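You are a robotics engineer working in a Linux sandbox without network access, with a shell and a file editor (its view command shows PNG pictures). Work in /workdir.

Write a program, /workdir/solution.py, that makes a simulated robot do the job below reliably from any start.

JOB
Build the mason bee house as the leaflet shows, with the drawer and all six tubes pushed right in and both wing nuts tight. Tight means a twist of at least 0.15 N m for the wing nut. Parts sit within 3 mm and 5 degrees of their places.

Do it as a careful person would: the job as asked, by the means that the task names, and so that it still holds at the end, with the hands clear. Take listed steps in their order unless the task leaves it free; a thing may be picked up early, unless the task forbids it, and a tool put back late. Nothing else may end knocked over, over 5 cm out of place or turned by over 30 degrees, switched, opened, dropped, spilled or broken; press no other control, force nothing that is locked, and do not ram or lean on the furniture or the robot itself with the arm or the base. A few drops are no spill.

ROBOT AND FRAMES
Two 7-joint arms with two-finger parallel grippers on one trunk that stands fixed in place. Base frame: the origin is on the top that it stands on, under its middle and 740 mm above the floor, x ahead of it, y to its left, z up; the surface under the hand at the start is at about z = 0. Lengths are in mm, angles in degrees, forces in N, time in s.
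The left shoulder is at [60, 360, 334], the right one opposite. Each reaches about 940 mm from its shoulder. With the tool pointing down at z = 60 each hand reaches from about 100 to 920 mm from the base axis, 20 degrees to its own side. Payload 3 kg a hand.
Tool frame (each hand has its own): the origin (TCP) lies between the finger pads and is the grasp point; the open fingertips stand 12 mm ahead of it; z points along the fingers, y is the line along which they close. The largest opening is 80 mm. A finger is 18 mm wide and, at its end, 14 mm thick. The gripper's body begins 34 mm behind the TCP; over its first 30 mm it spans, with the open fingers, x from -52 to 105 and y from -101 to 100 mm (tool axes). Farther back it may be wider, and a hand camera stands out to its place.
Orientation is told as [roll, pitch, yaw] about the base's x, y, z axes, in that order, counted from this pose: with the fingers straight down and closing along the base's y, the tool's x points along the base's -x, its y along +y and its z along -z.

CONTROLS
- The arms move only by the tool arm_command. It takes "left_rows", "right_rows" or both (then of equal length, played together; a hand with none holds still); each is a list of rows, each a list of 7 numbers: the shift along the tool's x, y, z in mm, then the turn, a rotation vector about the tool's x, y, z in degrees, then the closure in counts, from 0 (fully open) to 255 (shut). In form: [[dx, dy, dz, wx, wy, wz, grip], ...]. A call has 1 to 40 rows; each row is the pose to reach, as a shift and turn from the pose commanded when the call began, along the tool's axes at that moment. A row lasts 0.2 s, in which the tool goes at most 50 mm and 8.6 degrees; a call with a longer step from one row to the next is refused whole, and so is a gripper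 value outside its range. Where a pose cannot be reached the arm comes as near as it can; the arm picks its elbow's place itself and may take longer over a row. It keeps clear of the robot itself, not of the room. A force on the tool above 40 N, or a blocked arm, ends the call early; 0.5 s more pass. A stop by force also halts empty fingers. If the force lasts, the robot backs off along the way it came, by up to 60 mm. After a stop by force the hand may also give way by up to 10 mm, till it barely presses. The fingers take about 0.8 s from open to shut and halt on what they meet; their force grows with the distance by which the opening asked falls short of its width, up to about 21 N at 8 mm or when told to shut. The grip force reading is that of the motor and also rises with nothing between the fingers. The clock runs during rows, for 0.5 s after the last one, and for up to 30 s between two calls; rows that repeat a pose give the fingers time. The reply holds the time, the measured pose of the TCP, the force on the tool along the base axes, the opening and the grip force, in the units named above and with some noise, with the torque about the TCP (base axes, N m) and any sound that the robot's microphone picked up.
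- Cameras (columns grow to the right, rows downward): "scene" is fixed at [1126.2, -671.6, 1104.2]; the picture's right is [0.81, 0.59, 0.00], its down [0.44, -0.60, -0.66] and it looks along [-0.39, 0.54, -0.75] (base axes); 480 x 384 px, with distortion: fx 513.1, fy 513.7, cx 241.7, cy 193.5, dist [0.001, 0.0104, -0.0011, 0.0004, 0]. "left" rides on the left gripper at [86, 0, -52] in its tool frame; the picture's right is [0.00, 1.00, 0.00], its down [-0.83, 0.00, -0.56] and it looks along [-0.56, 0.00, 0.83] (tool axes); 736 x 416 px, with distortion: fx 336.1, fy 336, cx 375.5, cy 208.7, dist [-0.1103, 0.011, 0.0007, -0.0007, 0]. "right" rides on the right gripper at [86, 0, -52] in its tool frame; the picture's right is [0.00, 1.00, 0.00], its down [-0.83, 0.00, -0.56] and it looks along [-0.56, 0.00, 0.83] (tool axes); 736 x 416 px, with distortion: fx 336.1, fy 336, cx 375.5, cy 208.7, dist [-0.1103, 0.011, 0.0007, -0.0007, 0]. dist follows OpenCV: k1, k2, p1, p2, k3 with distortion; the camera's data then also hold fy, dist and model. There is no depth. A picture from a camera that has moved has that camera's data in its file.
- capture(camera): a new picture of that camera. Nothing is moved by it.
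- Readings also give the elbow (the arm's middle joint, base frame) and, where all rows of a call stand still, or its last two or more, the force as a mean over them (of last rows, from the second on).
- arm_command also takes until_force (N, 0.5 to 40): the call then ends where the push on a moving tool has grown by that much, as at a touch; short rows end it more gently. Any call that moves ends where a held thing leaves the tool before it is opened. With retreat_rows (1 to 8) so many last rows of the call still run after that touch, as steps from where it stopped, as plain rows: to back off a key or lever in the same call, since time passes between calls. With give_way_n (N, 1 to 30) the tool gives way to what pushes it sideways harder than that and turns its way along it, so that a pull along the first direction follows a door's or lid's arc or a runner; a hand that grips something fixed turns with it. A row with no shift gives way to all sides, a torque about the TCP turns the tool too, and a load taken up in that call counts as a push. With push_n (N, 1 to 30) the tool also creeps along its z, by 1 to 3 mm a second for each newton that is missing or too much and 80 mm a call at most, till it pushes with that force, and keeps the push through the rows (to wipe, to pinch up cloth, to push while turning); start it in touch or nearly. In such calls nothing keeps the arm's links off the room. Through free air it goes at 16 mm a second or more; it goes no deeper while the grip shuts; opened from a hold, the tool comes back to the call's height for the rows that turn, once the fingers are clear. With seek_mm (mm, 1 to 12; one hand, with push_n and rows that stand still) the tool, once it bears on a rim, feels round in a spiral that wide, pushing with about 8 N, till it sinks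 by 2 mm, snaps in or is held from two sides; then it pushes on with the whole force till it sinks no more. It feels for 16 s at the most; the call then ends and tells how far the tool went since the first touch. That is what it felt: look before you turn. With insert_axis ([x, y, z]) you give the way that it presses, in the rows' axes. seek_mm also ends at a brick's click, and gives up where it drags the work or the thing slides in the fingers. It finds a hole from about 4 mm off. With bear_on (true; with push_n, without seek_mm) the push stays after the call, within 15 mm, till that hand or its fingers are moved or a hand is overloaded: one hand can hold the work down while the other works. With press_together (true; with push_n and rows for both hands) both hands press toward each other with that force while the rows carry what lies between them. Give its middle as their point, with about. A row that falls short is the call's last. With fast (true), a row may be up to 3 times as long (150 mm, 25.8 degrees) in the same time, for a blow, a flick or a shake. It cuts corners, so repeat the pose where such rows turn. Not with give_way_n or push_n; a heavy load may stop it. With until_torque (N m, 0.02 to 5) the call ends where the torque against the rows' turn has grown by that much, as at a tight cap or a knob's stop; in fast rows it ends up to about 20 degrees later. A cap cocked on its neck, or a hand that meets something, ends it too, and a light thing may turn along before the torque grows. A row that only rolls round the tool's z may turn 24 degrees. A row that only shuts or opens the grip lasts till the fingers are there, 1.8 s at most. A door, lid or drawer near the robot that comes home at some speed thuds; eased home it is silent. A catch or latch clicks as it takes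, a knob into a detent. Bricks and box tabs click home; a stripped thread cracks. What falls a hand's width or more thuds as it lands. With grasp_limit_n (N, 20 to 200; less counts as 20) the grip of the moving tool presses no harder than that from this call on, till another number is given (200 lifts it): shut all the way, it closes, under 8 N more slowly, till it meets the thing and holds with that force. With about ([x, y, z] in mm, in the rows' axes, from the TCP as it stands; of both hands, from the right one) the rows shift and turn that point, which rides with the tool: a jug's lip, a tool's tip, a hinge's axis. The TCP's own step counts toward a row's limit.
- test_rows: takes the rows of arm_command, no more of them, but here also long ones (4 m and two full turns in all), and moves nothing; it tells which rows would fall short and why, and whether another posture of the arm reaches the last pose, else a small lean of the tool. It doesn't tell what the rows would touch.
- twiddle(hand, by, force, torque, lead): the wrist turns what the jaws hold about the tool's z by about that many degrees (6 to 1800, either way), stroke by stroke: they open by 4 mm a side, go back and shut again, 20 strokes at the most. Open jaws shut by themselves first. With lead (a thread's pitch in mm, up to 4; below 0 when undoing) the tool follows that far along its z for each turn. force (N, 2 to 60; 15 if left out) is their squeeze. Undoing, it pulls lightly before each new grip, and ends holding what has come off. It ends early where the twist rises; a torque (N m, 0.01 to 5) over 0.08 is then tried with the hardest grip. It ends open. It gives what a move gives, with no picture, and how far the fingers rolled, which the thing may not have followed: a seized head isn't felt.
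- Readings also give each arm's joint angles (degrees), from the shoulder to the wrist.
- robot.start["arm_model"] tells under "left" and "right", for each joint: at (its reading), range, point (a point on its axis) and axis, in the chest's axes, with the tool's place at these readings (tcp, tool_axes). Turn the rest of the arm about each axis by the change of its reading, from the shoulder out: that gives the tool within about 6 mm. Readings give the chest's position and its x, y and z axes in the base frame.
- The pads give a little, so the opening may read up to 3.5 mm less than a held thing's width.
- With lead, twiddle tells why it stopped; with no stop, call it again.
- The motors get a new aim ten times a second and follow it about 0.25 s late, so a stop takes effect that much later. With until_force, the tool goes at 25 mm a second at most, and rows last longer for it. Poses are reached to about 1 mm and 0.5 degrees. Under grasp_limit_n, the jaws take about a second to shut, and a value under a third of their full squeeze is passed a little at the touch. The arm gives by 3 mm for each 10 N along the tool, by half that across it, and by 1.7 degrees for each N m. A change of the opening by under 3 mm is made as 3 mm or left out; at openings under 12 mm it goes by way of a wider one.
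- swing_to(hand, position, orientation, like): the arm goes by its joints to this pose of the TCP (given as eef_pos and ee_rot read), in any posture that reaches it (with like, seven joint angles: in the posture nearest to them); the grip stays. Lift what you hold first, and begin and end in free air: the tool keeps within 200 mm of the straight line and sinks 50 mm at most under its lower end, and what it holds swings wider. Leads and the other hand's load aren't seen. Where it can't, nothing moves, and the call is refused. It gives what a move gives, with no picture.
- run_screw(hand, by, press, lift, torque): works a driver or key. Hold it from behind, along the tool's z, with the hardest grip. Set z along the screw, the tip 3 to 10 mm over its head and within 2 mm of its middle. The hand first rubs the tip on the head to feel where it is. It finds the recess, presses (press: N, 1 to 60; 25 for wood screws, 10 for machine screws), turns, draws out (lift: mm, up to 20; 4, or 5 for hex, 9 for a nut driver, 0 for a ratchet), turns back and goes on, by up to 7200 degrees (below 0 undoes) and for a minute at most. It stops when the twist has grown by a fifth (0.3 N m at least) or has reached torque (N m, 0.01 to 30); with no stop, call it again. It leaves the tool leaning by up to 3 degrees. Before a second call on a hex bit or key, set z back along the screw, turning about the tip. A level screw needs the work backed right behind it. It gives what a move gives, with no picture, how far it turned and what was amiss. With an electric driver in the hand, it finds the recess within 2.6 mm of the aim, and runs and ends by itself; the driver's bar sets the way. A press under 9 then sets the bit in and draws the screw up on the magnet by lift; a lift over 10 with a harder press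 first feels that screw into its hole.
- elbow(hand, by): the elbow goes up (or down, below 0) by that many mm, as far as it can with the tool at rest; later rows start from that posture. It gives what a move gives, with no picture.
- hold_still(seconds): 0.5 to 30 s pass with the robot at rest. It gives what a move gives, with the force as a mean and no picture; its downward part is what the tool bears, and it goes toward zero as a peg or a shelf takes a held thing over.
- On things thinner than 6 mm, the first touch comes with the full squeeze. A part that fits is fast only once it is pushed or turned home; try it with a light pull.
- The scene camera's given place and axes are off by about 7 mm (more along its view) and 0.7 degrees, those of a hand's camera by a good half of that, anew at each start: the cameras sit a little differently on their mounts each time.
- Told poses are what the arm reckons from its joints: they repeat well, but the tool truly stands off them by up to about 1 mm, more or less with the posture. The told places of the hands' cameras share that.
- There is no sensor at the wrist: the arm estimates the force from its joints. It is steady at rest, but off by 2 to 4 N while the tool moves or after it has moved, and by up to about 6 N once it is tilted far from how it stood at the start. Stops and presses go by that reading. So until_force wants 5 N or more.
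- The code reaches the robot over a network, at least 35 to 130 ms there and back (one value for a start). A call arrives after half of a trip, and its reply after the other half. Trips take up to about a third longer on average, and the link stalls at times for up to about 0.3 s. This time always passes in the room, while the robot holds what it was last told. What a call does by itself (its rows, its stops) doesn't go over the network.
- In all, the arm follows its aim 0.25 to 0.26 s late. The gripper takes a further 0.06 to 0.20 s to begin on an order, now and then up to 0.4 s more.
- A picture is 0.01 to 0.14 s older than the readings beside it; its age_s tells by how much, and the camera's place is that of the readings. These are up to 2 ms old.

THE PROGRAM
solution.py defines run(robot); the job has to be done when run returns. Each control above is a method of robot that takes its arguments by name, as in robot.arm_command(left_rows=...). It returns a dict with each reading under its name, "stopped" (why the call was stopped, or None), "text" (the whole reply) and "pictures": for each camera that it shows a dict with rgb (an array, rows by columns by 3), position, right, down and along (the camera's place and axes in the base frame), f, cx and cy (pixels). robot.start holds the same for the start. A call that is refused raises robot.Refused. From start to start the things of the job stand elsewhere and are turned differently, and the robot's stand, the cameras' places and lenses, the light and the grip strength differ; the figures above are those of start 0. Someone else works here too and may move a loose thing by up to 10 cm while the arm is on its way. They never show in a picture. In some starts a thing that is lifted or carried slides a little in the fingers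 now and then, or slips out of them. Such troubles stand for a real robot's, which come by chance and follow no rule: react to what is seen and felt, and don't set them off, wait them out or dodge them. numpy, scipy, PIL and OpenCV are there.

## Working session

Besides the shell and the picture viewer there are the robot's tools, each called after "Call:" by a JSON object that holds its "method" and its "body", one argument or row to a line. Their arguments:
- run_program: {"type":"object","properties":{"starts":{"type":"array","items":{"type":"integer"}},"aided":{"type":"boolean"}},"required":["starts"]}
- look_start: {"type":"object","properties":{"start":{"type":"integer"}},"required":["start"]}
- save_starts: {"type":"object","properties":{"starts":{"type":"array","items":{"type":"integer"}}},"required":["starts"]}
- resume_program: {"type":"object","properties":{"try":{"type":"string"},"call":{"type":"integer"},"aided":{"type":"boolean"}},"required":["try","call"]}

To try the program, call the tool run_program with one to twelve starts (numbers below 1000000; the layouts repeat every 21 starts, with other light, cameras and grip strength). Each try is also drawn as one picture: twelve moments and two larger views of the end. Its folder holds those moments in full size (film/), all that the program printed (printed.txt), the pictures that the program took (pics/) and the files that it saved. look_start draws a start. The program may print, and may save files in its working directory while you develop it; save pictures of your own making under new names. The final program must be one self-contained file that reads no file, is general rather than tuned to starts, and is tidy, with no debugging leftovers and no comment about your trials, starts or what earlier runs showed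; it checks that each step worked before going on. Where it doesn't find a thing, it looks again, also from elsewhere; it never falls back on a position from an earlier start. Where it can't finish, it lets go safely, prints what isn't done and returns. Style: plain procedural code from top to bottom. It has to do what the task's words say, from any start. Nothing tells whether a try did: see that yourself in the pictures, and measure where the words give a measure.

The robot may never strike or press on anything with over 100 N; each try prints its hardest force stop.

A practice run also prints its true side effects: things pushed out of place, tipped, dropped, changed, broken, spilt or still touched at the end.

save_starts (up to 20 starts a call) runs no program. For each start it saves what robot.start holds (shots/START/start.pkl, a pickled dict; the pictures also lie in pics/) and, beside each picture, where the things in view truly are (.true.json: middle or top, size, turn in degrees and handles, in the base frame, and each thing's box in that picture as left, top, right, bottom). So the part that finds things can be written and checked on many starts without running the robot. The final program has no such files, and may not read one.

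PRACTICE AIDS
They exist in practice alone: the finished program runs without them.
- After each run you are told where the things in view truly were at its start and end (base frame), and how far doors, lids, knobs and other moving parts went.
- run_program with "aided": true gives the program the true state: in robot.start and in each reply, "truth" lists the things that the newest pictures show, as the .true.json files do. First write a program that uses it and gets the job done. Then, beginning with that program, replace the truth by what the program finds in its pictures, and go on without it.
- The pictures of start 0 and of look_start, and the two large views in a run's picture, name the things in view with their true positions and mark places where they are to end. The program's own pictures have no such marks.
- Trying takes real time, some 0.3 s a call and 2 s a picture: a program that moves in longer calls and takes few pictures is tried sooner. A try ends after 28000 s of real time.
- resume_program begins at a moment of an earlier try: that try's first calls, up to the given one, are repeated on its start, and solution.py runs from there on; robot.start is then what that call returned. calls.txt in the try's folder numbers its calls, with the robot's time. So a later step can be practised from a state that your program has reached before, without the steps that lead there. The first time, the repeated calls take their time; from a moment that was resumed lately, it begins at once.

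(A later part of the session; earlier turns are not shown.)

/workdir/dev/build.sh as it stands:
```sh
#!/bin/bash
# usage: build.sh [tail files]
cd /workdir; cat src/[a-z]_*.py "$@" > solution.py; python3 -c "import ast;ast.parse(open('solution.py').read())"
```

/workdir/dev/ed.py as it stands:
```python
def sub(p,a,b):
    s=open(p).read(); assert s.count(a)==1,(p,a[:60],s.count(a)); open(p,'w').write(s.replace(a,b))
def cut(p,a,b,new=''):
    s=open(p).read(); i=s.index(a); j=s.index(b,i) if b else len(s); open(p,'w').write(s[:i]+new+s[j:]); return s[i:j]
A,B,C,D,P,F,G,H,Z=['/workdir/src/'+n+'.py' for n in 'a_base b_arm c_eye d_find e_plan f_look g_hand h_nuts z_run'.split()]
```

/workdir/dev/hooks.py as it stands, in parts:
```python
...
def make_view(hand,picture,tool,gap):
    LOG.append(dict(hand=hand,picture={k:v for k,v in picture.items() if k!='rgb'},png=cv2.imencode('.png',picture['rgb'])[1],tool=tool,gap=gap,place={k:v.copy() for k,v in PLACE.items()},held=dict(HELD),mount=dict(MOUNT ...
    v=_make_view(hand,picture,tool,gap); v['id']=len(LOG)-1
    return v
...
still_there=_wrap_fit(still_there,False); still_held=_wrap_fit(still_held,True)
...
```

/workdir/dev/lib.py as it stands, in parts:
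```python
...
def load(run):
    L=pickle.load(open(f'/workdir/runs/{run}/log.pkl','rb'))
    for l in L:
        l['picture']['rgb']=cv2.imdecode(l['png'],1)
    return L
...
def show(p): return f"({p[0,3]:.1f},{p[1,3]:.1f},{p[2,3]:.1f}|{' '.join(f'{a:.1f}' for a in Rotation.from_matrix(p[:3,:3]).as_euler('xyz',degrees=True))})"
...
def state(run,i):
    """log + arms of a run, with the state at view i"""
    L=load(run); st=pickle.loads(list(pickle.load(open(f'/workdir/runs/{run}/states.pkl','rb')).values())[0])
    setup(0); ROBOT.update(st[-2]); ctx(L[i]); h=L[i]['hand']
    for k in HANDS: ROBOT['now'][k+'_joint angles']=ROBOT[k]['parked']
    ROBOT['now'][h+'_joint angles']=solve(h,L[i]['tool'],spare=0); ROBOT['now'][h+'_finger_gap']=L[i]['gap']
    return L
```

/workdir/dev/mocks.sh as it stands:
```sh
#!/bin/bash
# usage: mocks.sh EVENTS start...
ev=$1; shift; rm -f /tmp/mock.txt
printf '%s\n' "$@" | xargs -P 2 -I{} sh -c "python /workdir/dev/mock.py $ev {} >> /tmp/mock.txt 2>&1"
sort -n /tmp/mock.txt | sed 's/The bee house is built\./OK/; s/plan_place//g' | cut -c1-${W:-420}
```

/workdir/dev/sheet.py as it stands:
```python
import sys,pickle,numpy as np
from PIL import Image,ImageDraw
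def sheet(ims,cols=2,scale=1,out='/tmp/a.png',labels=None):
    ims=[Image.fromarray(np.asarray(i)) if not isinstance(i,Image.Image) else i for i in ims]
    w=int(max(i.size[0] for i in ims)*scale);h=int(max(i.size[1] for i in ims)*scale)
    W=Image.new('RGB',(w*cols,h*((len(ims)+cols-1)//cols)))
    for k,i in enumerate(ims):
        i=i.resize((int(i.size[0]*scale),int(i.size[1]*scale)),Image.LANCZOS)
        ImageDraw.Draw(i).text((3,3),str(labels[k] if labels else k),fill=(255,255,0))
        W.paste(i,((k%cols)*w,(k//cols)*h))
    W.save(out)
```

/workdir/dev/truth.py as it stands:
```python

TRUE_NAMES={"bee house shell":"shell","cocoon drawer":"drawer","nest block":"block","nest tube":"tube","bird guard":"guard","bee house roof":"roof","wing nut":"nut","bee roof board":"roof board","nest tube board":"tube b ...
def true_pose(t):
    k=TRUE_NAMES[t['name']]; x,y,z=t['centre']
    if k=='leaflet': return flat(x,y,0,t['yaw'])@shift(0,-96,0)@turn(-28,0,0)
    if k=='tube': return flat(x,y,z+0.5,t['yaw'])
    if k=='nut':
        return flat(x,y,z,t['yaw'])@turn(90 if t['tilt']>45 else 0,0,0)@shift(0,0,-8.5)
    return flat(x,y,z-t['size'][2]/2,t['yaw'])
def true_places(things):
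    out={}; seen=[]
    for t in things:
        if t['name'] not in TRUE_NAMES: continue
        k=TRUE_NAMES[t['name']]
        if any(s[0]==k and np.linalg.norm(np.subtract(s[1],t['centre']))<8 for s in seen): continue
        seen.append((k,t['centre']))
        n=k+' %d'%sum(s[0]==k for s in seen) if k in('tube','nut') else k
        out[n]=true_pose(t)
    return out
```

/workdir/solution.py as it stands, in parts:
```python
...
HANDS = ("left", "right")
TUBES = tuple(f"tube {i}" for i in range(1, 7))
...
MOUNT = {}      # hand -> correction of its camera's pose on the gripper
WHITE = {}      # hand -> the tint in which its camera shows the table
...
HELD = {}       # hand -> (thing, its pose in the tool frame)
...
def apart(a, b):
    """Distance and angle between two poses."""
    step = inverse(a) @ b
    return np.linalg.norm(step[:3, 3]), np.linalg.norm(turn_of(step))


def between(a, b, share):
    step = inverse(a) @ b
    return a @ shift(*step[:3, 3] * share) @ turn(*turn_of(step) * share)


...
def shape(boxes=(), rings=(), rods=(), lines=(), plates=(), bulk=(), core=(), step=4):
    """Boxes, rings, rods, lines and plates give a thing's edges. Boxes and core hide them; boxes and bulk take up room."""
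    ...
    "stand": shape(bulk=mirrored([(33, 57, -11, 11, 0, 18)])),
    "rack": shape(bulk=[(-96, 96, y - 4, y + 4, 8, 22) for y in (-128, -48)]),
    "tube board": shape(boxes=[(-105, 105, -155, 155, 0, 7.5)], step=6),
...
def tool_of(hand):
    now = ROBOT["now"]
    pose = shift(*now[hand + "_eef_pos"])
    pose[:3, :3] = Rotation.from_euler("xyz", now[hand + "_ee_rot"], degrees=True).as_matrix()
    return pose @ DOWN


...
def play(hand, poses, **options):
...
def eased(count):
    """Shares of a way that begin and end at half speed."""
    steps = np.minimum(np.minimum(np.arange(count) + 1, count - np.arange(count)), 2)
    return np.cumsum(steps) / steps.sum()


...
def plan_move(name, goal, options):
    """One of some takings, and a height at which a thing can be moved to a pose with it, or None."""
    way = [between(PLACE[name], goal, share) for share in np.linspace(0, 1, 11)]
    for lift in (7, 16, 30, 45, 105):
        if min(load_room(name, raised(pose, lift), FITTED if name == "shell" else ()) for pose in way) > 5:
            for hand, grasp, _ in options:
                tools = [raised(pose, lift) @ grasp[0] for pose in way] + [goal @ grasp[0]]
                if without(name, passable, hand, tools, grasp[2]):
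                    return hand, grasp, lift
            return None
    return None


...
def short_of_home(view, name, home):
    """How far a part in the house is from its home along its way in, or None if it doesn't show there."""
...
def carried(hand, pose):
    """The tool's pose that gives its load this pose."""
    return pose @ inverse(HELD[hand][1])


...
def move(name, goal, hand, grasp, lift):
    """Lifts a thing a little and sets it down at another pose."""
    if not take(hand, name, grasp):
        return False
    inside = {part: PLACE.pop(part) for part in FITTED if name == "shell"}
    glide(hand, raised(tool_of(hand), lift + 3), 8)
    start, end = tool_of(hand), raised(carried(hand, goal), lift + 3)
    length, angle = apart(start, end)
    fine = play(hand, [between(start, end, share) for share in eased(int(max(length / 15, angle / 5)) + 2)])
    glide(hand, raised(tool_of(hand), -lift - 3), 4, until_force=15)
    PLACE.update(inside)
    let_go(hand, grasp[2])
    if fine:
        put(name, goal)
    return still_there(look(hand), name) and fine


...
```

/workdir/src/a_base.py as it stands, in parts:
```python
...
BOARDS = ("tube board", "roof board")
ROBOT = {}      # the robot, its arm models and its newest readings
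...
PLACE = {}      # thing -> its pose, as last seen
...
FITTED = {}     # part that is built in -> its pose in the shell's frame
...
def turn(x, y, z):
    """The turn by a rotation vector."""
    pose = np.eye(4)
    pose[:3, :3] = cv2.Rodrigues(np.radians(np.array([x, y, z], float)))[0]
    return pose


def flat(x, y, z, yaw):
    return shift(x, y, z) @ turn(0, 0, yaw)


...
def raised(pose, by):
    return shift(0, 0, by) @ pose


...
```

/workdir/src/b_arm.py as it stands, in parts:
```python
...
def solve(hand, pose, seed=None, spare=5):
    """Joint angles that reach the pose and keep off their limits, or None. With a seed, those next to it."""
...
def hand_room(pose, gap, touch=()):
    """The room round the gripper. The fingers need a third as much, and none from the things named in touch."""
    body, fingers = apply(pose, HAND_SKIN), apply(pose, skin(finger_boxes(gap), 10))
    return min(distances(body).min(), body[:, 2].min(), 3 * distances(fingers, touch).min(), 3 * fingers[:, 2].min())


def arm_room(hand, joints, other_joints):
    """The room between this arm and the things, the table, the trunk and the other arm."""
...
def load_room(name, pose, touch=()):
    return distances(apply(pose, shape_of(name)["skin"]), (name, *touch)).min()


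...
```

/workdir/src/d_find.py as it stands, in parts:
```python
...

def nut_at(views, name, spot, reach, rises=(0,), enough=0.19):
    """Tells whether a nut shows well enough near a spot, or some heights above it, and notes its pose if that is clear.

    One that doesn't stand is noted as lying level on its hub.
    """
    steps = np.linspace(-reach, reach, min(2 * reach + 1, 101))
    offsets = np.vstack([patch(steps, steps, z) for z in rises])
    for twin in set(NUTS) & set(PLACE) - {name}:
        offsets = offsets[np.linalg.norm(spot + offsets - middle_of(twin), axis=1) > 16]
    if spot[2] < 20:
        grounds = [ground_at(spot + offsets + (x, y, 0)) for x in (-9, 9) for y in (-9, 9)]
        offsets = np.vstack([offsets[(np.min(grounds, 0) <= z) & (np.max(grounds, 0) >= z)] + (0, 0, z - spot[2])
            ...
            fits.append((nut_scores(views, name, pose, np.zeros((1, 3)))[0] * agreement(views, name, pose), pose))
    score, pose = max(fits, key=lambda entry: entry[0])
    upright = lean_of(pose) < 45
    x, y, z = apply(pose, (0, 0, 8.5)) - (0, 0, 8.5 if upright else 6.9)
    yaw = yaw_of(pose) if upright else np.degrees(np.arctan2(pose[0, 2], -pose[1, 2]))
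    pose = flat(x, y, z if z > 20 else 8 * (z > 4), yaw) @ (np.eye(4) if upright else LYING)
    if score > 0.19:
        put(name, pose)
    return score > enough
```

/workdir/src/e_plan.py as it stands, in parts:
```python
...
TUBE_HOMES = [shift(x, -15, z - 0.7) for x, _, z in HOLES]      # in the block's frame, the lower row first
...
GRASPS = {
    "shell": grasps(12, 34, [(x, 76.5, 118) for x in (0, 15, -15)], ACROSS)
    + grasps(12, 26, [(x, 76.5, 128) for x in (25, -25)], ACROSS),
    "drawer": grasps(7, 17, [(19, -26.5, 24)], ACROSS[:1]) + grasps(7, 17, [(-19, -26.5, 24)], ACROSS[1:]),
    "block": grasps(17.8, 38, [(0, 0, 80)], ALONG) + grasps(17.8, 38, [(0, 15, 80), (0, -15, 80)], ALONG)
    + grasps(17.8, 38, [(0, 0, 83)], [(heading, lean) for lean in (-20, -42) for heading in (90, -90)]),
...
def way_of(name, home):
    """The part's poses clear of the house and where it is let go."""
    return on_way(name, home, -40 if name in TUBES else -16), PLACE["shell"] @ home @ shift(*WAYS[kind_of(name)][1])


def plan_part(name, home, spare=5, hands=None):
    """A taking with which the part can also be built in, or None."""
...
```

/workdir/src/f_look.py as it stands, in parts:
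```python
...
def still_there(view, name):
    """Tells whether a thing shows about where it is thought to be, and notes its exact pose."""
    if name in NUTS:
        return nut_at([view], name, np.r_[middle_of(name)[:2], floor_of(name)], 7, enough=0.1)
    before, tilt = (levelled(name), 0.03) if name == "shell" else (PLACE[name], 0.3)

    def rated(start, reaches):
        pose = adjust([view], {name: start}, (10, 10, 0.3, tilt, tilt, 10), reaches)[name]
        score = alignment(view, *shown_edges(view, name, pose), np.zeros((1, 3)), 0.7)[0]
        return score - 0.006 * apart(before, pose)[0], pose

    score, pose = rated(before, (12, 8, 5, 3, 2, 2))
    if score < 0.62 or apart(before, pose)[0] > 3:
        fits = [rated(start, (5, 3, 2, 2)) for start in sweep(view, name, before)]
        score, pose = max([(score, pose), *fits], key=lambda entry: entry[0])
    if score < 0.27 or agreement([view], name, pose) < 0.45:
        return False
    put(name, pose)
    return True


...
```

```bash
cd /workdir && cat > /tmp/o.py <<'EOF'
exec(open('/workdir/dev/lib.py').read())
for i in (64,65,66,68,74):
    L=state('041_start116',i)
    name='tube 6'; home=FITTED['block']@TUBE_HOMES[5]
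    print(i,show(PLACE[name]),show(PLACE['shell']),[bool(plan_part(name,home,s)) for s in (2,5,10)])
    way=way_of(name,home); print('  load_room',load_room(name,way[0],("shell",*FITTED,*BOARDS)))
    hand='right'
    p=PLACE[name]; w=p[:3,1]*np.sign(p[:3,1]@(ROBOT[hand]['points'][0]-p[:3,3])); level=flat(*p[:3,3],np.degrees(np.arctan2(-w[0],w[1])))@turn(np.degrees(w[2]),0,0)
    for pose in (level,level@turn(0,0,180)):
        for g in GRASPS['tube']:
            ps=[raised(pose@g[0],55),pose@g[0]]
            j=solve(hand,ps[0],None,5); j2=None if j is None else solve(hand,ps[1],j,5)
            print('   take room',[round(hand_room(q,g[2],(name,)),1) for q in ps],None if j is None else np.round(j),None if j2 is None else (np.round(j2),round(arm_room(hand,j2,ROBOT['left']['parked']))))
EOF
python /tmp/o.py
```

```text
64 (631.8,-95.1,22.5|0.0 0.0 89.9) (533.5,59.4,0.3|-0.0 0.0 -0.1) [False, False, False]
  load_room 69.49108951902976
   take room [np.float64(73.1), np.float64(0.6)] None None
   take room [np.float64(66.2), np.float64(2.8)] [20. 60.  1. 60.  8. 85. 18.] (array([20., 66.,  1., 57.,  8., 82., 17.]), 42)
   take room [np.float64(74.5), np.float64(0.6)] None None
   take room [np.float64(0.0), np.float64(0.0)] [ 72.  40. -50. 130. -58. -13. -83.] (array([ 74.,  54., -53., 126., -53., -21., -79.]), 2)
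   take room [np.float64(1.4), np.float64(0.0)] [ 41.  28. -19. 128. -62.   3. -93.] (array([ 49.,  40., -28., 123., -69.,  -5., -80.]), 33)
   take room [np.float64(0.0), np.float64(0.0)] [  34.   28.   -9.  123. -117.   15.  -39.] (array([  33.,   36.,   -6.,  119., -125.,   18.,  -30.]), 23)
65 (632.3,-127.3,22.4|0.0 0.0 90.0) (533.5,59.4,0.3|-0.0 0.0 -0.1) [True, True, True]
  load_room 69.49108951902976
   take room [np.float64(77.5), np.float64(2.1)] [17. 66.  1. 49.  9. 97. 16.] (array([17., 73.,  1., 45.,  9., 94., 16.]), 42)
   take room [np.float64(80.2), np.float64(4.3)] [18. 57.  1. 65.  7. 83. 16.] (array([18., 63.,  1., 63.,  7., 79., 15.]), 42)
   take room [np.float64(74.5), np.float64(0.7)] None None
   take room [np.float64(24.5), np.float64(2.2)] [  70.   39.  -49.  137.  -35.  -16. -108.] (array([  69.,   49.,  -46.,  133.,  -31.,  -22., -105.]), 31)
   take room [np.float64(19.8), np.float64(2.2)] [  49.   29.  -30.  133.  -49.   -4. -104.] (array([ 54.,  41., -35., 129., -49., -12., -99.]), 42)
   take room [np.float64(18.8), np.float64(0.2)] [ 82.  51. -60. 138. -34. -27. -98.] None
66 (630.8,-127.0,22.3|0.1 0.0 89.8) (533.5,59.4,0.3|-0.0 0.0 -0.1) [False, False, False]
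  load_room 69.49108951902976
   take room [np.float64(77.5), np.float64(0.0)] [17. 65.  1. 50.  9. 96. 16.] (array([17., 72.,  1., 46.,  9., 94., 16.]), 42)
   take room [np.float64(80.1), np.float64(0.0)] [18. 57.  1. 66.  7. 83. 16.] (array([18., 63.,  1., 63.,  7., 79., 15.]), 42)
   take room [np.float64(74.5), np.float64(0.0)] None None
   take room [np.float64(25.5), np.float64(1.6)] [  71.   39.  -49.  136.  -37.  -16. -105.] (array([  70.,   50.,  -47.,  133.,  -33.,  -22., -103.]), 27)
   take room [np.float64(20.8), np.float64(1.6)] [  49.   29.  -29.  133.  -51.   -4. -103.] (array([ 55.,  41., -36., 129., -51., -12., -96.]), 42)
   take room [np.float64(17.9), np.float64(0.0)] [  40.   28.  -18.  124. -126.   11.  -29.] (array([  37.,   35.,  -13.,  120., -134.,   15.,  -20.]), 42)
68 (630.8,-127.0,22.3|0.1 0.0 89.8) (447.4,40.3,0.4|-0.0 0.0 14.9) [False, False, False]
  load_room 65.42282280323299
   take room [np.float64(77.5), np.float64(0.0)] [17. 65.  1. 50.  9. 96. 16.] (array([17., 72.,  1., 46.,  9., 94., 16.]), 42)
   take room [np.float64(80.1), np.float64(0.0)] [18. 57.  1. 66.  7. 83. 16.] (array([18., 63.,  1., 63.,  7., 79., 15.]), 42)
   take room [np.float64(74.5), np.float64(0.0)] None None
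   take room [np.float64(0.9), np.float64(0.9)] [  71.   39.  -49.  136.  -37.  -16. -105.] (array([  70.,   50.,  -47.,  133.,  -33.,  -22., -103.]), 27)
   take room [np.float64(1.6), np.float64(1.2)] [  49.   29.  -29.  133.  -51.   -4. -103.] (array([ 55.,  41., -36., 129., -51., -12., -96.]), 42)
   take room [np.float64(1.1), np.float64(0.0)] [  40.   28.  -18.  124. -126.   11.  -29.] (array([  37.,   35.,  -13.,  120., -134.,   15.,  -20.]), 37)
74 (632.2,-126.9,22.2|0.0 0.0 90.0) (447.4,40.3,0.4|-0.0 0.0 14.9) [True, True, True]
  load_room 65.42282280323299
   take room [np.float64(77.5), np.float64(1.9)] [17. 66.  1. 49.  9. 97. 16.] (array([17., 73.,  1., 45.,  9., 94., 16.]), 42)
   take room [np.float64(80.2), np.float64(4.1)] [18. 57.  1. 65.  7. 83. 16.] (array([18., 63.,  1., 63.,  7., 79., 15.]), 42)
   take room [np.float64(74.5), np.float64(0.4)] None None
   take room [np.float64(1.4), np.float64(1.1)] [  70.   39.  -49.  137.  -36.  -16. -107.] (array([  69.,   50.,  -46.,  133.,  -32.,  -22., -105.]), 30)
   take room [np.float64(1.5), np.float64(1.4)] [  49.   29.  -30.  133.  -50.   -4. -104.] (array([ 54.,  41., -35., 129., -49., -12., -98.]), 42)
   take room [np.float64(1.5), np.float64(0.1)] [ 83.  52. -60. 138. -34. -27. -96.] None
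```

```bash
cd /workdir && head -n 40 runs/041_start122/full.txt | cut -c1-130; head -n 12 runs/041_start119/full.txt | cut -c1-130;  grep -n "plan_place" runs/041_start119/full.txt | cut -c1-130
```

```text
  v6-7 nut 1 r14 (430.8,-104.7,8.0|0.0 0.0 90.3) 0.61 0.81
  v8-9 nut 2 r14 (493.9,-74.7,14.9|90.0 0.0 68.2) 0.52 0.83
MARK survey call=39 t=76.0
plan_place shell (519.8,59.5,-0.1|-0.0 0.1 -158.4) -> (519.4,59.4,0.0|0.0 0.0 -104.8) left lift 7 1s
  v10 shell (0.7,-0.2,-0.1|0.0 -0.1 0.0) 0.92
  v11 shell (-0.3,-0.3,-0.1|-0.0 -0.0 -0.0) 0.90
move(shell,left) -> True c59
  v12 drawer (0.2,0.5,-0.4|-0.1 0.1 0.0) 0.79
  v13 held drawer (0.1,-0.5,0.6|-0.4 0.5 0.5) 0.83
  v14 held drawer (0.2,-0.2,0.4|-0.3 0.2 0.1) 0.77
  v14 shell (-1.0,-0.3,0.1|0.0 0.0 0.5) 0.62
  v15 held drawer (0.2,-0.2,0.3|-0.2 -0.0 0.2) 0.79
  v15 shell (-0.2,0.2,-0.3|0.0 0.0 0.1) 0.80
  v16 held drawer (-0.5,0.2,0.1|0.5 0.4 -0.0) 0.93
  v16 shell (-0.1,0.0,0.1|-0.0 0.0 -0.1) 0.69
enter(left,drawer) -> True c102
  v17 drawer (0.3,2.2,-0.1|0.1 -0.1 -0.6) 0.80
  v18 shell (0.9,3.1,0.3|-0.0 -0.0 -0.2) 0.82
push_in(left,drawer) = 1.1 c115
MARK drawer call=115 t=181.3
plan_place shell (522.2,59.5,0.1|0.0 0.0 -104.6) -> (536.4,42.5,0.0|0.0 0.0 0.2) left lift 7 3s
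  v19 shell (1.2,-0.4,-0.3|0.0 0.0 0.0) 0.85
  v20 shell (0.1,-0.6,-0.7|0.0 0.0 0.5) 0.91
move(shell,left) -> True c136
  v21 block (3.1,-0.0,0.6|0.0 -0.0 -1.5) 0.95
  v22 held block (0.4,0.1,0.1|0.1 0.0 -0.1) 0.93
  v23 held block (-0.1,-0.0,-0.2|-0.0 0.0 0.1) 0.92
  v23 shell (0.8,0.0,0.9|-0.0 -0.0 0.0) 0.94
  v24 held block (0.0,0.0,0.0|0.0 -0.0 -0.0) 0.93
  v24 shell (0.1,-0.0,0.2|-0.0 0.0 0.0) 0.91
  v25 held block (-0.0,0.0,-0.0|0.0 0.0 0.0) 0.94
  v25 shell (-0.1,0.0,-0.1|0.0 0.0 -0.0) 0.91
enter(right,block) -> True c176
  v26 shell (-1.1,-0.0,-0.2|0.0 -0.0 0.1) 0.88
short_of_home(block) = 0.3 c182
MARK block call=182 t=274.0
  v27 tube 1 (-8.5,-1.7,-0.1|-0.0 -0.0 -1.4) 0.89
  v28 held tube 1 (0.2,0.8,-0.0|0.0 0.0 -0.1) 0.92
  v29 held tube 1 (0.1,0.0,-0.0|0.0 0.0 -0.0) 1.00
  v29 shell (0.3,0.3,-0.1|-0.0 -0.0 -0.0) 0.80
  v6-7 nut 1 r14 (336.8,-81.5,6.9|90.0 0.0 -108.0) 0.44 0.70
  v8-9 nut 2 r14 (523.4,-75.6,14.9|90.0 0.0 -72.9) 0.52 0.71
MARK survey call=41 t=82.5
plan_place shell (492.0,62.2,0.5|-0.1 0.1 -153.8) -> (484.4,60.3,0.0|0.0 0.0 104.8) left lift 7 2s
  v10 shell (-0.3,0.0,-0.3|0.1 -0.1 0.1) 0.89
  v11 shell (-0.5,-0.1,0.7|0.0 -0.0 -0.0) 0.83
move(shell,left) -> True c62
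  v12 drawer (1.2,-0.6,0.4|0.9 -0.2 0.1) 0.74
  v13 held drawer (-0.2,-0.7,0.2|-0.2 1.3 0.5) 0.83
  v14 held drawer (-0.2,0.4,-0.8|0.3 -0.2 -0.2) 0.78
  v14 shell (0.3,0.7,-0.6|-0.0 0.0 0.0) 0.79
  v15 held drawer (0.3,-0.4,0.5|-0.5 0.1 0.2) 0.73
4:plan_place shell (492.0,62.2,0.5|-0.1 0.1 -153.8) -> (484.4,60.3,0.0|0.0 0.0 104.8) left lift 7 2s
21:plan_place shell (482.2,59.3,-0.2|-0.0 -0.0 104.8) -> (501.4,43.2,0.0|0.0 0.0 -0.2) left lift 7 9s
129:plan_place nut 1 (336.8,-81.5,6.9|90.0 0.0 -108.0) -> (412.4,-123.0,14.9|90.0 -0.0 -18.2) right lift 7 2s
```

View /workdir/runs/041_start122/film.png

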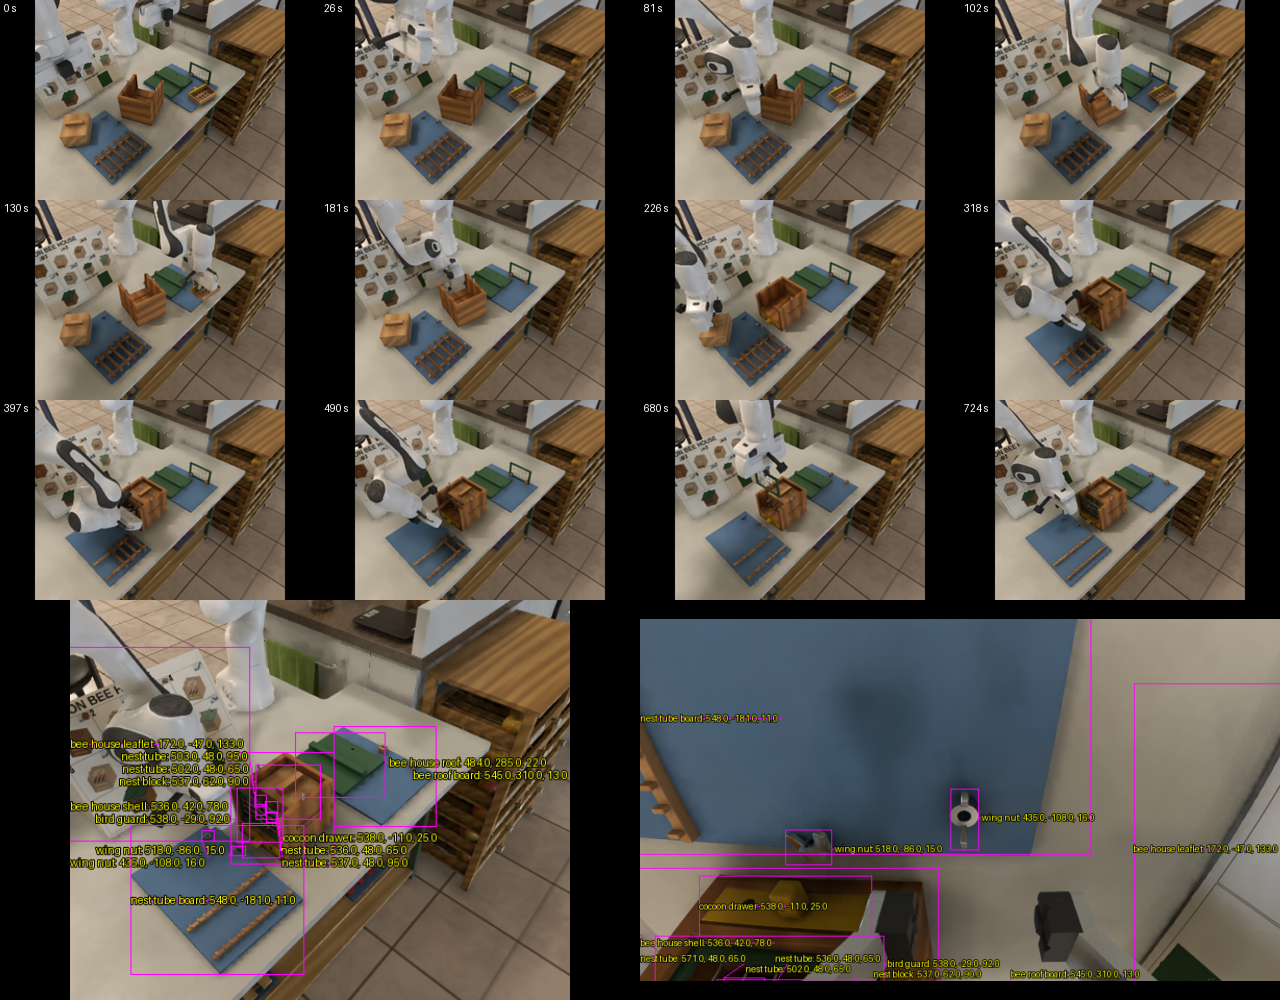

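```bash
cd /workdir && cat > /tmp/e1.py <<'EOF'
import sys; sys.path.insert(0,'/workdir/dev')
from ed import *
sub(G,'''    start, end = tool_of(hand), raised(carried(hand, goal), lift + 3)
    length, angle = apart(start, end)
    fine = play(hand, [between(start, end, share) for share in eased(int(max(length / 15, angle / 5)) + 2)])''','''    start, end = tool_of(hand) @ HELD[hand][1], raised(goal, lift + 3)
    length, angle = apart(start, end)
    fine = play(hand, [carried(hand, between(start, end, share)) for share in eased(int(max(length / 15, angle / 5)) + 2)])''')
sub(P,'''    way = [between(PLACE[name], goal, share) for share in np.linspace(0, 1, 11)]
    for lift in (7, 16, 30, 45, 105):''','''    way = [between(PLACE[name], goal, share) for share in np.linspace(0, 1, 31)]
    for lift in (7, 16, 30, 45, 105):''')
sub(P,'tools = [raised(pose, lift) @ grasp[0] for pose in way] + [goal @ grasp[0]]','tools = [raised(pose, lift) @ grasp[0] for pose in way[::3]] + [goal @ grasp[0]]')
sub(A,'"rack": shape(bulk=[(-96, 96, y - 4, y + 4, 8, 22) for y in (-128, -48)]),','"rack": shape(bulk=[(-96, 96, -128, -124, 8, 22), (-96, 96, -52, -48, 8, 22)]),')
EOF
python /tmp/e1.py; dev/build.sh dev/hooks.py dev/main.py; cat > dev/smoke.py <<'EOF'
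import os,pickle,sys; os.chdir('/tmp'); exec(open('/workdir/solution.py').read())
L=pickle.load(open('/workdir/runs/041_start122/log.pkl','rb')); st=pickle.loads(list(pickle.load(open('/workdir/runs/041_start122/states.pkl','rb')).values())[0])
ROBOT.update(st[-2]); ROBOT['now']={'time_s':0,**{h+'_joint angles':ROBOT[h]['parked'] for h in HANDS}}
for i in (-1,69):
    l=L[i]; l['picture']['rgb']=cv2.imdecode(l['png'],1)
    PLACE.clear(); PLACE.update(l['place']); MOUNT.update(l['mount']); WHITE.update(l['white']); FITTED.clear(); FITTED.update(l['fitted'])
    v=make_view(l['hand'],l['picture'],l['tool'],l['gap'])
    if i<0: print(still_there(v,'nut 1'),still_there(v,'nut 2'))
    else: print([short_of_home(v,n,FITTED[n]) for n in ('drawer',TUBES[0])])
EOF
python dev/smoke.py; python -m pyflakes solution.py 2>&1 | head; W=200 timeout 500 dev/mocks.sh - 14 15 16 17 18 19 20 11
```

```text
  v0-0 nut 1 r7 (435.5,-106.7,8.0|0.0 0.0 89.2) 0.50 0.89
  v0 nut 1 (-2.1,-4.7,0.0|0.0 0.0 -1.1) 0.89
  v0-0 nut 2 r7 (493.9,-74.7,14.9|90.0 0.0 68.2) -0.06 0.08
  v0 nut 2 (0.0,0.0,0.0|0.0 0.0 0.0) 0.08
True True
short_of_home(drawer) = 0.1 c0
short_of_home(tube 1) = -0.7 c0
[np.float64(0.07897818562042147), np.float64(-0.7499999999999716)]
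python3.13: No module named pyflakes
11/11 OK c623 52s end(531,64,-2) | (drawer)(640,274,-90); (shell)(531,59,105); (shell)(531,42,-0); travel(left) failed in steady; !arm left release
14/14 OK c675 50s end(480,62,13) | (shell)(484,59,105); (shell)(484,42,15); (nut 1)(464,-107,-43)
15/15 OK c678 49s end(458,-41,17) | (shell)(462,-57,90); (shell)(462,-57,15); (nut 2)(408,-241,133)
16/16 OK c666 63s end(492,-36,13) | (nut 1)(510,-190,55); (shell)(497,-57,15); (nut 1)(510,-190,25); travel(left) failed in steady
17/17 OK c659 56s end(536,63,-0) | (shell)(519,59,-105); (shell)(536,42,-0); (nut 1)(498,-90,8); travel(left) failed in steady
18/18 OK c679 70s end(492,-119,-28) | (shell)(481,-138,-30)11s; (nut 1)(313,-157,-142); travel(left) failed in steady
19/19 OK c628 45s end(464,-35,73) | (shell)(485,-41,75); (nut 2)(447,-241,87)
20/20 OK c694 81s end(530,-37,2) | (nut 2)None14s; arrange(nut 2) failed; (shell)(530,-58,-0); (nut 1)(493,-207,44); (nut 2)(408,-241,56); (nut 1)(493,-207,44); arrange(nut 1) failed; travel(left) fai
```

```bash
cd /workdir && cat > /tmp/e1.py <<'EOF'
import sys; sys.path.insert(0,'/workdir/dev')
from ed import *
sub(D,'rises=(0,), enough=0.19):\n    """Tells whether a nut shows well enough near a spot, or some heights above it, and notes its pose if that is clear.\n\n    One that doesn\'t stand is noted as lying level on its hub.',
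 'rises=(0,)):\n    """Tells whether a nut shows near a spot, or some heights above it, and notes its pose.\n\n    One that doesn\'t stand is noted as lying level on its hub. A faint match counts only where the nut was seen before.')
sub(D,'    return score > enough','    return score > 0.1 and name in PLACE and apart(pose, PLACE[name])[0] < 3.5')
sub(F,', 7, enough=0.1)',', 7)')
EOF
python /tmp/e1.py; dev/build.sh dev/hooks.py dev/main.py; python dev/smoke.py
```

```text
  v0-0 nut 1 r7 (435.5,-106.7,8.0|0.0 0.0 89.2) 0.50 0.89
  v0 nut 1 (-2.1,-4.7,0.0|0.0 0.0 -1.1) 0.89
  v0-0 nut 2 r7 NONE [502. -78.   8.]
  v0 nut 2 LOST(0.0,0.0,0.0|0.0 0.0 0.0) 0.08
True False
short_of_home(drawer) = 0.1 c0
short_of_home(tube 1) = -0.7 c0
[np.float64(0.07897818562042147), np.float64(-0.7499999999999716)]
```

Call:
{"method": "run_program", "body": {
  "starts": [135,136,137,138,139,140,141,143]
}}

```text
start 135: the program ran to its end; ended at 1766 s after 1171 calls; force stops 0; side effects: none; picture: runs/042_start135/film.png
truly, at the start (base frame, mm): bee house shell middle [479.0, -21.0, 78.0], turned 77.0 degrees; cocoon drawer middle [664.0, 189.0, 21.0], turned -94.0 degrees; nest block middle [417.0, -355.0, 50.0], turned -91.0 degrees; nest tube middle [633.0, -355.0, 22.0], turned 90.0 degrees; nest tube middle [633.0, -323.0, 22.0], turned 90.0 degrees; nest tube middle [633.0, -291.0, 22.0], turned 90.0 degrees; nest tube middle [633.0, -259.0, 22.0], turned 90.0 degrees; nest tube middle [633.0, -227.0, 22.0], turned 90.0 degrees; nest tube middle [633.0, -195.0, 22.0], turned 90.0 degrees; bird guard middle [595.0, 310.0, 52.0], turned 180.0 degrees; bee house roof middle [484.0, 185.0, 22.0], turned 90.0 degrees; wing nut middle [475.0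, -144.0, 7.0], turned -19.0 degrees; wing nut middle [418.0, -174.0, 15.0], turned -91.0 degrees; bee roof board middle [545.0, 210.0, 13.0], turned 90.0 degrees; nest tube board middle [545.0, -275.0, 11.0], turned 90.0 degrees
truly, at the end (base frame, mm): bee house shell middle [484.0, -55.0, 78.0], turned 14.0 degrees; cocoon drawer middle [497.0, -106.0, 25.0], turned 14.0 degrees; nest block middle [479.0, -35.0, 90.0], turned 14.0 degrees; nest tube middle [450.0, -58.0, 65.0], turned 14.0 degrees; nest tube middle [482.0, -49.0, 65.0], turned 14.0 degrees; nest tube middle [516.0, -41.0, 65.0], turned 14.0 degrees; bird guard middle [502.0, -125.0, 92.0], turned -166.0 degrees; bee house roof middle [486.0, -61.0, 150.0], turned 14.0 degrees; wing nut middle [471.0, -154.0, 8.0], turned 9.0 degrees; wing nut middle [420.0, -77.0, 155.0], turned 168.0 degrees; kitchen scale middle [280.0, 700.0, 169.0], turned -90.0 degrees
truly, parts that move: kitchen scale tare button slides from 0 (shut) to 2 (open) mm: -0 at the start, -0 to -0 on the way, -0 at the end
Not done: nut 2 cpu 167

start 136: the program ran to its end; ended at 1386 s after 943 calls; force stops 0; side effects: none; picture: runs/042_start136/film.png
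truly, at the start (base frame, mm): bee house shell middle [478.0, -36.0, 78.0], turned 93.0 degrees; cocoon drawer middle [665.0, 136.0, 21.0], turned -109.0 degrees; nest block middle [399.0, -319.0, 50.0], turned -56.0 degrees; nest tube middle [633.0, -355.0, 22.0], turned 90.0 degrees; nest tube middle [633.0, -323.0, 22.0], turned 90.0 degrees; nest tube middle [633.0, -291.0, 22.0], turned 90.0 degrees; nest tube middle [633.0, -259.0, 22.0], turned 90.0 degrees; nest tube middle [633.0, -227.0, 22.0], turned 90.0 degrees; nest tube middle [633.0, -195.0, 22.0], turned 90.0 degrees; bird guard middle [595.0, 310.0, 52.0], turned 180.0 degrees; bee house roof middle [484.0, 185.0, 22.0], turned 90.0 degrees; wing nut middle [550.0, -142.0, 7.0], turned 7.0 degrees; wing nut middle [406.0, -196.0, 15.0], turned -39.0 degrees; bee roof board middle [545.0, 210.0, 13.0], turned 90.0 degrees; nest tube board middle [545.0, -275.0, 11.0], turned 90.0 degrees
truly, at the end (base frame, mm): bee house shell middle [501.0, -36.0, 78.0], turned 15.0 degrees; cocoon drawer middle [514.0, -87.0, 25.0], turned 15.0 degrees; nest block middle [495.0, -17.0, 90.0], turned 15.0 degrees; nest tube middle [465.0, -40.0, 65.0], turned 15.0 degrees; nest tube middle [498.0, -31.0, 65.0], turned 15.0 degrees; nest tube middle [532.0, -21.0, 65.0], turned 15.0 degrees; bird guard middle [519.0, -105.0, 92.0], turned -165.0 degrees; bee house roof middle [503.0, -41.0, 150.0], turned 15.0 degrees; wing nut middle [568.0, -23.0, 155.0], turned 61.0 degrees; wing nut middle [437.0, -60.0, 155.0], turned 122.0 degrees; kitchen scale middle [280.0, 700.0, 169.0], turned -90.0 degrees
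truly, parts that move: kitchen scale tare button slides from 0 (shut) to 2 (open) mm: -0 at the start, -0 to -0 on the way, -0 at the end
built. cpu 116

start 137: the program ran to its end; ended at 1436 s after 1003 calls; force stops 0; side effects: none; picture: runs/042_start137/film.png
truly, at the start (base frame, mm): bee house shell middle [526.0, 54.0, 78.0], turned -24.0 degrees; cocoon drawer middle [667.0, 278.0, 21.0], turned -169.0 degrees; nest block middle [380.0, -235.0, 49.0], turned 92.0 degrees; nest tube middle [633.0, -255.0, 22.0], turned 90.0 degrees; nest tube middle [633.0, -223.0, 22.0], turned 90.0 degrees; nest tube middle [633.0, -191.0, 22.0], turned 90.0 degrees; nest tube middle [633.0, -159.0, 22.0], turned 90.0 degrees; nest tube middle [633.0, -127.0, 22.0], turned 90.0 degrees; nest tube middle [633.0, -95.0, 22.0], turned 90.0 degrees; bird guard middle [590.0, 405.0, 52.0], turned 178.0 degrees; bee house roof middle [474.0, 284.0, 22.0], turned 88.0 degrees; wing nut middle [500.0, -105.0, 16.0], turned 90.0 degrees; wing nut middle [430.0, -105.0, 16.0], turned 90.0 degrees; bee roof board middle [536.0, 307.0, 13.0], turned 88.0 degrees; nest tube board middle [545.0, -175.0, 11.0], turned 90.0 degrees
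truly, at the end (base frame, mm): bee house shell middle [549.0, 45.0, 78.0], turned -2.0 degrees; cocoon drawer middle [546.0, -8.0, 25.0], turned -2.0 degrees; nest block middle [549.0, 65.0, 90.0], turned -2.0 degrees; nest tube middle [514.0, 52.0, 65.0], turned -2.0 degrees; nest tube middle [548.0, 51.0, 65.0], turned -2.0 degrees; nest tube middle [582.0, 50.0, 65.0], turned -2.0 degrees; nest tube middle [514.0, 52.0, 95.0], turned -1.0 degrees; nest tube middle [548.0, 51.0, 95.0], turned -2.0 degrees; bird guard middle [546.0, -27.0, 92.0], turned -2.0 degrees; bee house roof middle [550.0, 40.0, 150.0], turned -2.0 degrees; wing nut middle [481.0, 41.0, 155.0], turned 140.0 degrees; wing nut middle [617.0, 37.0, 155.0], turned 138.0 degrees; kitchen scale middle [280.0, 800.0, 169.0], turned -90.0 degrees
built. cpu 95

start 138: the program ran to its end; ended at 1610 s after 1022 calls; force stops 0; side effects: none; picture: runs/042_start138/film.png
truly, at the start (base frame, mm): bee house shell middle [474.0, 60.0, 78.0], turned 90.0 degrees; cocoon drawer middle [622.0, 214.0, 21.0], turned -86.0 degrees; nest block middle [430.0, -203.0, 50.0], turned 90.0 degrees; nest tube middle [633.0, -255.0, 22.0], turned 90.0 degrees; nest tube middle [633.0, -223.0, 22.0], turned 90.0 degrees; nest tube middle [633.0, -191.0, 22.0], turned 90.0 degrees; nest tube middle [633.0, -159.0, 22.0], turned 90.0 degrees; nest tube middle [633.0, -127.0, 22.0], turned 90.0 degrees; nest tube middle [633.0, -95.0, 22.0], turned 90.0 degrees; bird guard middle [554.0, 407.0, 52.0], turned 179.0 degrees; bee house roof middle [442.0, 284.0, 22.0], turned 89.0 degrees; wing nut middle [527.0, -55.0, 7.0], turned 118.0 degrees; bee roof board middle [503.0, 308.0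, 13.0], turned 89.0 degrees; nest tube board middle [545.0, -175.0, 11.0], turned 90.0 degrees
truly, at the end (base frame, mm): bee house shell middle [496.0, 58.0, 78.0], turned -2.0 degrees; cocoon drawer middle [494.0, 5.0, 25.0], turned -2.0 degrees; nest block middle [496.0, 78.0, 90.0], turned -2.0 degrees; nest tube middle [461.0, 65.0, 65.0], turned -2.0 degrees; nest tube middle [495.0, 64.0, 65.0], turned -2.0 degrees; nest tube middle [529.0, 63.0, 65.0], turned -2.0 degrees; nest tube middle [461.0, 65.0, 95.0], turned -2.0 degrees; nest tube middle [496.0, 64.0, 95.0], turned -2.0 degrees; nest tube middle [529.0, 62.0, 95.0], turned -2.0 degrees; bird guard middle [494.0, -14.0, 92.0], turned 178.0 degrees; bee house roof middle [495.0, 52.0, 150.0], turned -2.0 degrees; wing nut middle [543.0, -65.0, 8.0], turned -165.0 degrees; wing nut middle [428.0, 54.0, 155.0], turned -2.0 degrees; kitchen scale middle [280.0, 800.0, 169.0], turned -90.0 degrees
Not done: nut 2 cpu 154

start 139: the program ran to its end; ended at 1885 s after 1254 calls; force stops 0; side effects: none; picture: runs/042_start139/film.png
truly, at the start (base frame, mm): bee house shell middle [519.0, 51.0, 78.0], turned 84.0 degrees; cocoon drawer middle [652.0, 257.0, 21.0], turned 61.0 degrees; nest block middle [433.0, -263.0, 50.0], turned -11.0 degrees; nest tube middle [633.0, -255.0, 22.0], turned 90.0 degrees; nest tube middle [633.0, -223.0, 22.0], turned 90.0 degrees; nest tube middle [633.0, -191.0, 22.0], turned 90.0 degrees; nest tube middle [633.0, -159.0, 22.0], turned 90.0 degrees; nest tube middle [633.0, -127.0, 22.0], turned 90.0 degrees; nest tube middle [633.0, -95.0, 22.0], turned 90.0 degrees; bird guard middle [565.0, 408.0, 52.0], turned -180.0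 degrees; bee house roof middle [455.0, 283.0, 22.0], turned 90.0 degrees; wing nut middle [530.0, -72.0, 15.0], turned 92.0 degrees; wing nut middle [426.0, -91.0, 15.0], turned 160.0 degrees; nest tube board middle [545.0, -175.0, 11.0], turned 90.0 degrees; bee roof board middle [516.0, 308.0, 13.0], turned 90.0 degrees; bee house leaflet middle [198.0, 8.0, 133.0], turned 80.0 degrees
truly, at the end (base frame, mm): bee house shell middle [533.0, 45.0, 78.0], turned 0.0 degrees; cocoon drawer middle [534.0, -9.0, 25.0], turned 0.0 degrees; nest block middle [533.0, 66.0, 90.0], turned 0.0 degrees; nest tube middle [498.0, 51.0, 65.0], turned 0.0 degrees; nest tube middle [532.0, 51.0, 65.0], turned 0.0 degrees; nest tube middle [567.0, 51.0, 65.0], turned 0.0 degrees; bird guard middle [533.0, -26.0, 92.0], turned 180.0 degrees; bee house roof middle [532.0, 39.0, 150.0], turned 0.0 degrees; wing nut middle [601.0, 40.0, 155.0], turned -38.0 degrees; wing nut middle [465.0, 39.0, 155.0], turned 172.0 degrees; kitchen scale middle [280.0, 800.0, 169.0], turned -90.0 degrees
truly, parts that move: kitchen scale tare button slides from 0 (shut) to 2 (open) mm: -0 at the start, -0 to -0 on the way, -0 at the end
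built. cpu 165

start 140: the program ran to its end; ended at 2189 s after 1409 calls; force stops 0; side effects: none; picture: runs/042_start140/film.png
truly, at the start (base frame, mm): bee house shell middle [492.0, 62.0, 78.0], turned -154.0 degrees; cocoon drawer middle [649.0, 275.0, 21.0], turned 90.0 degrees; nest block middle [412.0, -190.0, 50.0], turned 7.0 degrees; nest tube middle [633.0, -255.0, 22.0], turned 90.0 degrees; nest tube middle [633.0, -223.0, 22.0], turned 90.0 degrees; nest tube middle [633.0, -191.0, 22.0], turned 90.0 degrees; nest tube middle [633.0, -159.0, 22.0], turned 90.0 degrees; nest tube middle [633.0, -127.0, 22.0], turned 90.0 degrees; nest tube middle [633.0, -95.0, 22.0], turned 90.0 degrees; bird guard middle [595.0, 410.0, 52.0], turned 180.0 degrees; bee house roof middle [484.0, 285.0, 22.0], turned 90.0 degrees; wing nut middle [516.0, -78.0, 15.0], turned -73.0 degrees; wing nut middle [330.0, -79.0, 7.0], turned -107.0 degrees; nest tube board middle [545.0, -175.0, 11.0], turned 90.0 degrees; bee roof board middle [545.0, 310.0, 13.0], turned 90.0 degrees; bee house leaflet middle [187.0, -13.0, 133.0], turned 92.0 degrees
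truly, at the end (base frame, mm): bee house shell middle [502.0, 42.0, 78.0], turned 0.0 degrees; cocoon drawer middle [503.0, -11.0, 25.0], turned -1.0 degrees; nest block middle [503.0, 63.0, 90.0], turned 0.0 degrees; nest tube middle [470.0, 49.0, 65.0], turned 0.0 degrees; nest tube middle [503.0, 49.0, 65.0], turned 0.0 degrees; nest tube middle [538.0, 49.0, 65.0], turned 0.0 degrees; nest tube middle [469.0, 49.0, 95.0], turned 0.0 degrees; nest tube middle [503.0, 49.0, 95.0], turned 0.0 degrees; bird guard middle [502.0, -29.0, 92.0], turned 180.0 degrees; bee house roof middle [504.0, 38.0, 150.0], turned 0.0 degrees; wing nut middle [285.0, 148.0, 8.0], turned -7.0 degrees; wing nut middle [434.0, 37.0, 155.0], turned -44.0 degrees; kitchen scale middle [280.0, 800.0, 169.0], turned -90.0 degrees
Not done: nut 2 cpu 231

start 141: the program ran to its end; ended at 1540 s after 985 calls; force stops 0; side effects: none; picture: runs/042_start141/film.png
truly, at the start (base frame, mm): bee house shell middle [467.0, -57.0, 78.0], turned 7.0 degrees; cocoon drawer middle [645.0, 129.0, 21.0], turned -168.0 degrees; nest block middle [429.0, -313.0, 50.0], turned 144.0 degrees; nest tube middle [633.0, -355.0, 22.0], turned 90.0 degrees; nest tube middle [633.0, -323.0, 22.0], turned 90.0 degrees; nest tube middle [633.0, -291.0, 22.0], turned 90.0 degrees; nest tube middle [633.0, -259.0, 22.0], turned 90.0 degrees; nest tube middle [633.0, -227.0, 22.0], turned 90.0 degrees; nest tube middle [633.0, -195.0, 22.0], turned 90.0 degrees; bird guard middle [580.0, 314.0, 52.0], turned 178.0 degrees; bee house roof middle [464.0, 194.0, 22.0], turned 88.0 degrees; wing nut middle [525.0, -192.0, 15.0], turned 10.0 degrees; wing nut middle [349.0, -187.0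, 7.0], turned 163.0 degrees; bee roof board middle [526.0, 216.0, 13.0], turned 88.0 degrees; nest tube board middle [545.0, -275.0, 11.0], turned 90.0 degrees
truly, at the end (base frame, mm): bee house shell middle [465.0, -51.0, 78.0], turned 14.0 degrees; cocoon drawer middle [478.0, -102.0, 25.0], turned 15.0 degrees; nest tube middle [430.0, -54.0, 65.0], turned 14.0 degrees; nest tube middle [463.0, -45.0, 65.0], turned 14.0 degrees; nest tube middle [496.0, -37.0, 65.0], turned 14.0 degrees; bird guard middle [483.0, -121.0, 92.0], turned 14.0 degrees; bee house roof middle [466.0, -56.0, 150.0], turned 15.0 degrees; wing nut middle [400.0, -73.0, 155.0], turned -21.0 degrees; wing nut middle [532.0, -40.0, 155.0], turned 67.0 degrees; kitchen scale middle [280.0, 700.0, 169.0], turned -90.0 degrees
truly, parts that move: kitchen scale tare button slides from 0 (shut) to 2 (open) mm: -0 at the start, -0 to -0 on the way, -0 at the end
built. cpu 109

start 143: the program ran to its end; ended at 1572 s after 1078 calls; force stops 0; side effects: none; picture: runs/042_start143/film.png
truly, at the start (base frame, mm): bee house shell middle [520.0, 59.0, 78.0], turned -158.0 degrees; cocoon drawer middle [673.0, 315.0, 21.0], turned -101.0 degrees; nest block middle [421.0, -231.0, 50.0], turned -41.0 degrees; nest tube middle [633.0, -255.0, 22.0], turned 90.0 degrees; nest tube middle [633.0, -223.0, 22.0], turned 90.0 degrees; nest tube middle [633.0, -191.0, 22.0], turned 90.0 degrees; nest tube middle [633.0, -159.0, 22.0], turned 90.0 degrees; nest tube middle [633.0, -127.0, 22.0], turned 90.0 degrees; nest tube middle [633.0, -95.0, 22.0], turned 90.0 degrees; bird guard middle [595.0, 410.0, 52.0], turned 180.0 degrees; bee house roof middle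 [484.0, 285.0, 22.0], turned 90.0 degrees; wing nut middle [501.0, -78.0, 15.0], turned 68.0 degrees; wing nut middle [430.0, -105.0, 16.0], turned 90.0 degrees; nest tube board middle [545.0, -175.0, 11.0], turned 90.0 degrees; bee roof board middle [545.0, 310.0, 13.0], turned 90.0 degrees
truly, at the end (base frame, mm): bee house shell middle [534.0, 62.0, 78.0], turned -7.0 degrees; cocoon drawer middle [528.0, 10.0, 25.0], turned -7.0 degrees; nest block middle [536.0, 82.0, 90.0], turned -7.0 degrees; nest tube middle [500.0, 72.0, 65.0], turned -7.0 degrees; nest tube middle [533.0, 68.0, 65.0], turned -7.0 degrees; nest tube middle [568.0, 63.0, 65.0], turned -7.0 degrees; nest tube middle [500.0, 72.0, 95.0], turned -7.0 degrees; nest tube middle [534.0, 68.0, 95.0], turned -7.0 degrees; nest tube middle [568.0, 64.0, 95.0], turned -7.0 degrees; bird guard middle [525.0, -9.0, 92.0], turned 173.0 degrees; bee house roof middle [532.0, 56.0, 150.0], turned -7.0 degrees; wing nut middle [601.0, 48.0, 155.0], turned -24.0 degrees; wing nut middle [466.0, 65.0, 155.0], turned 134.0 degrees; kitchen scale middle [280.0, 800.0, 169.0], turned -90.0 degrees
built. cpu 110
```

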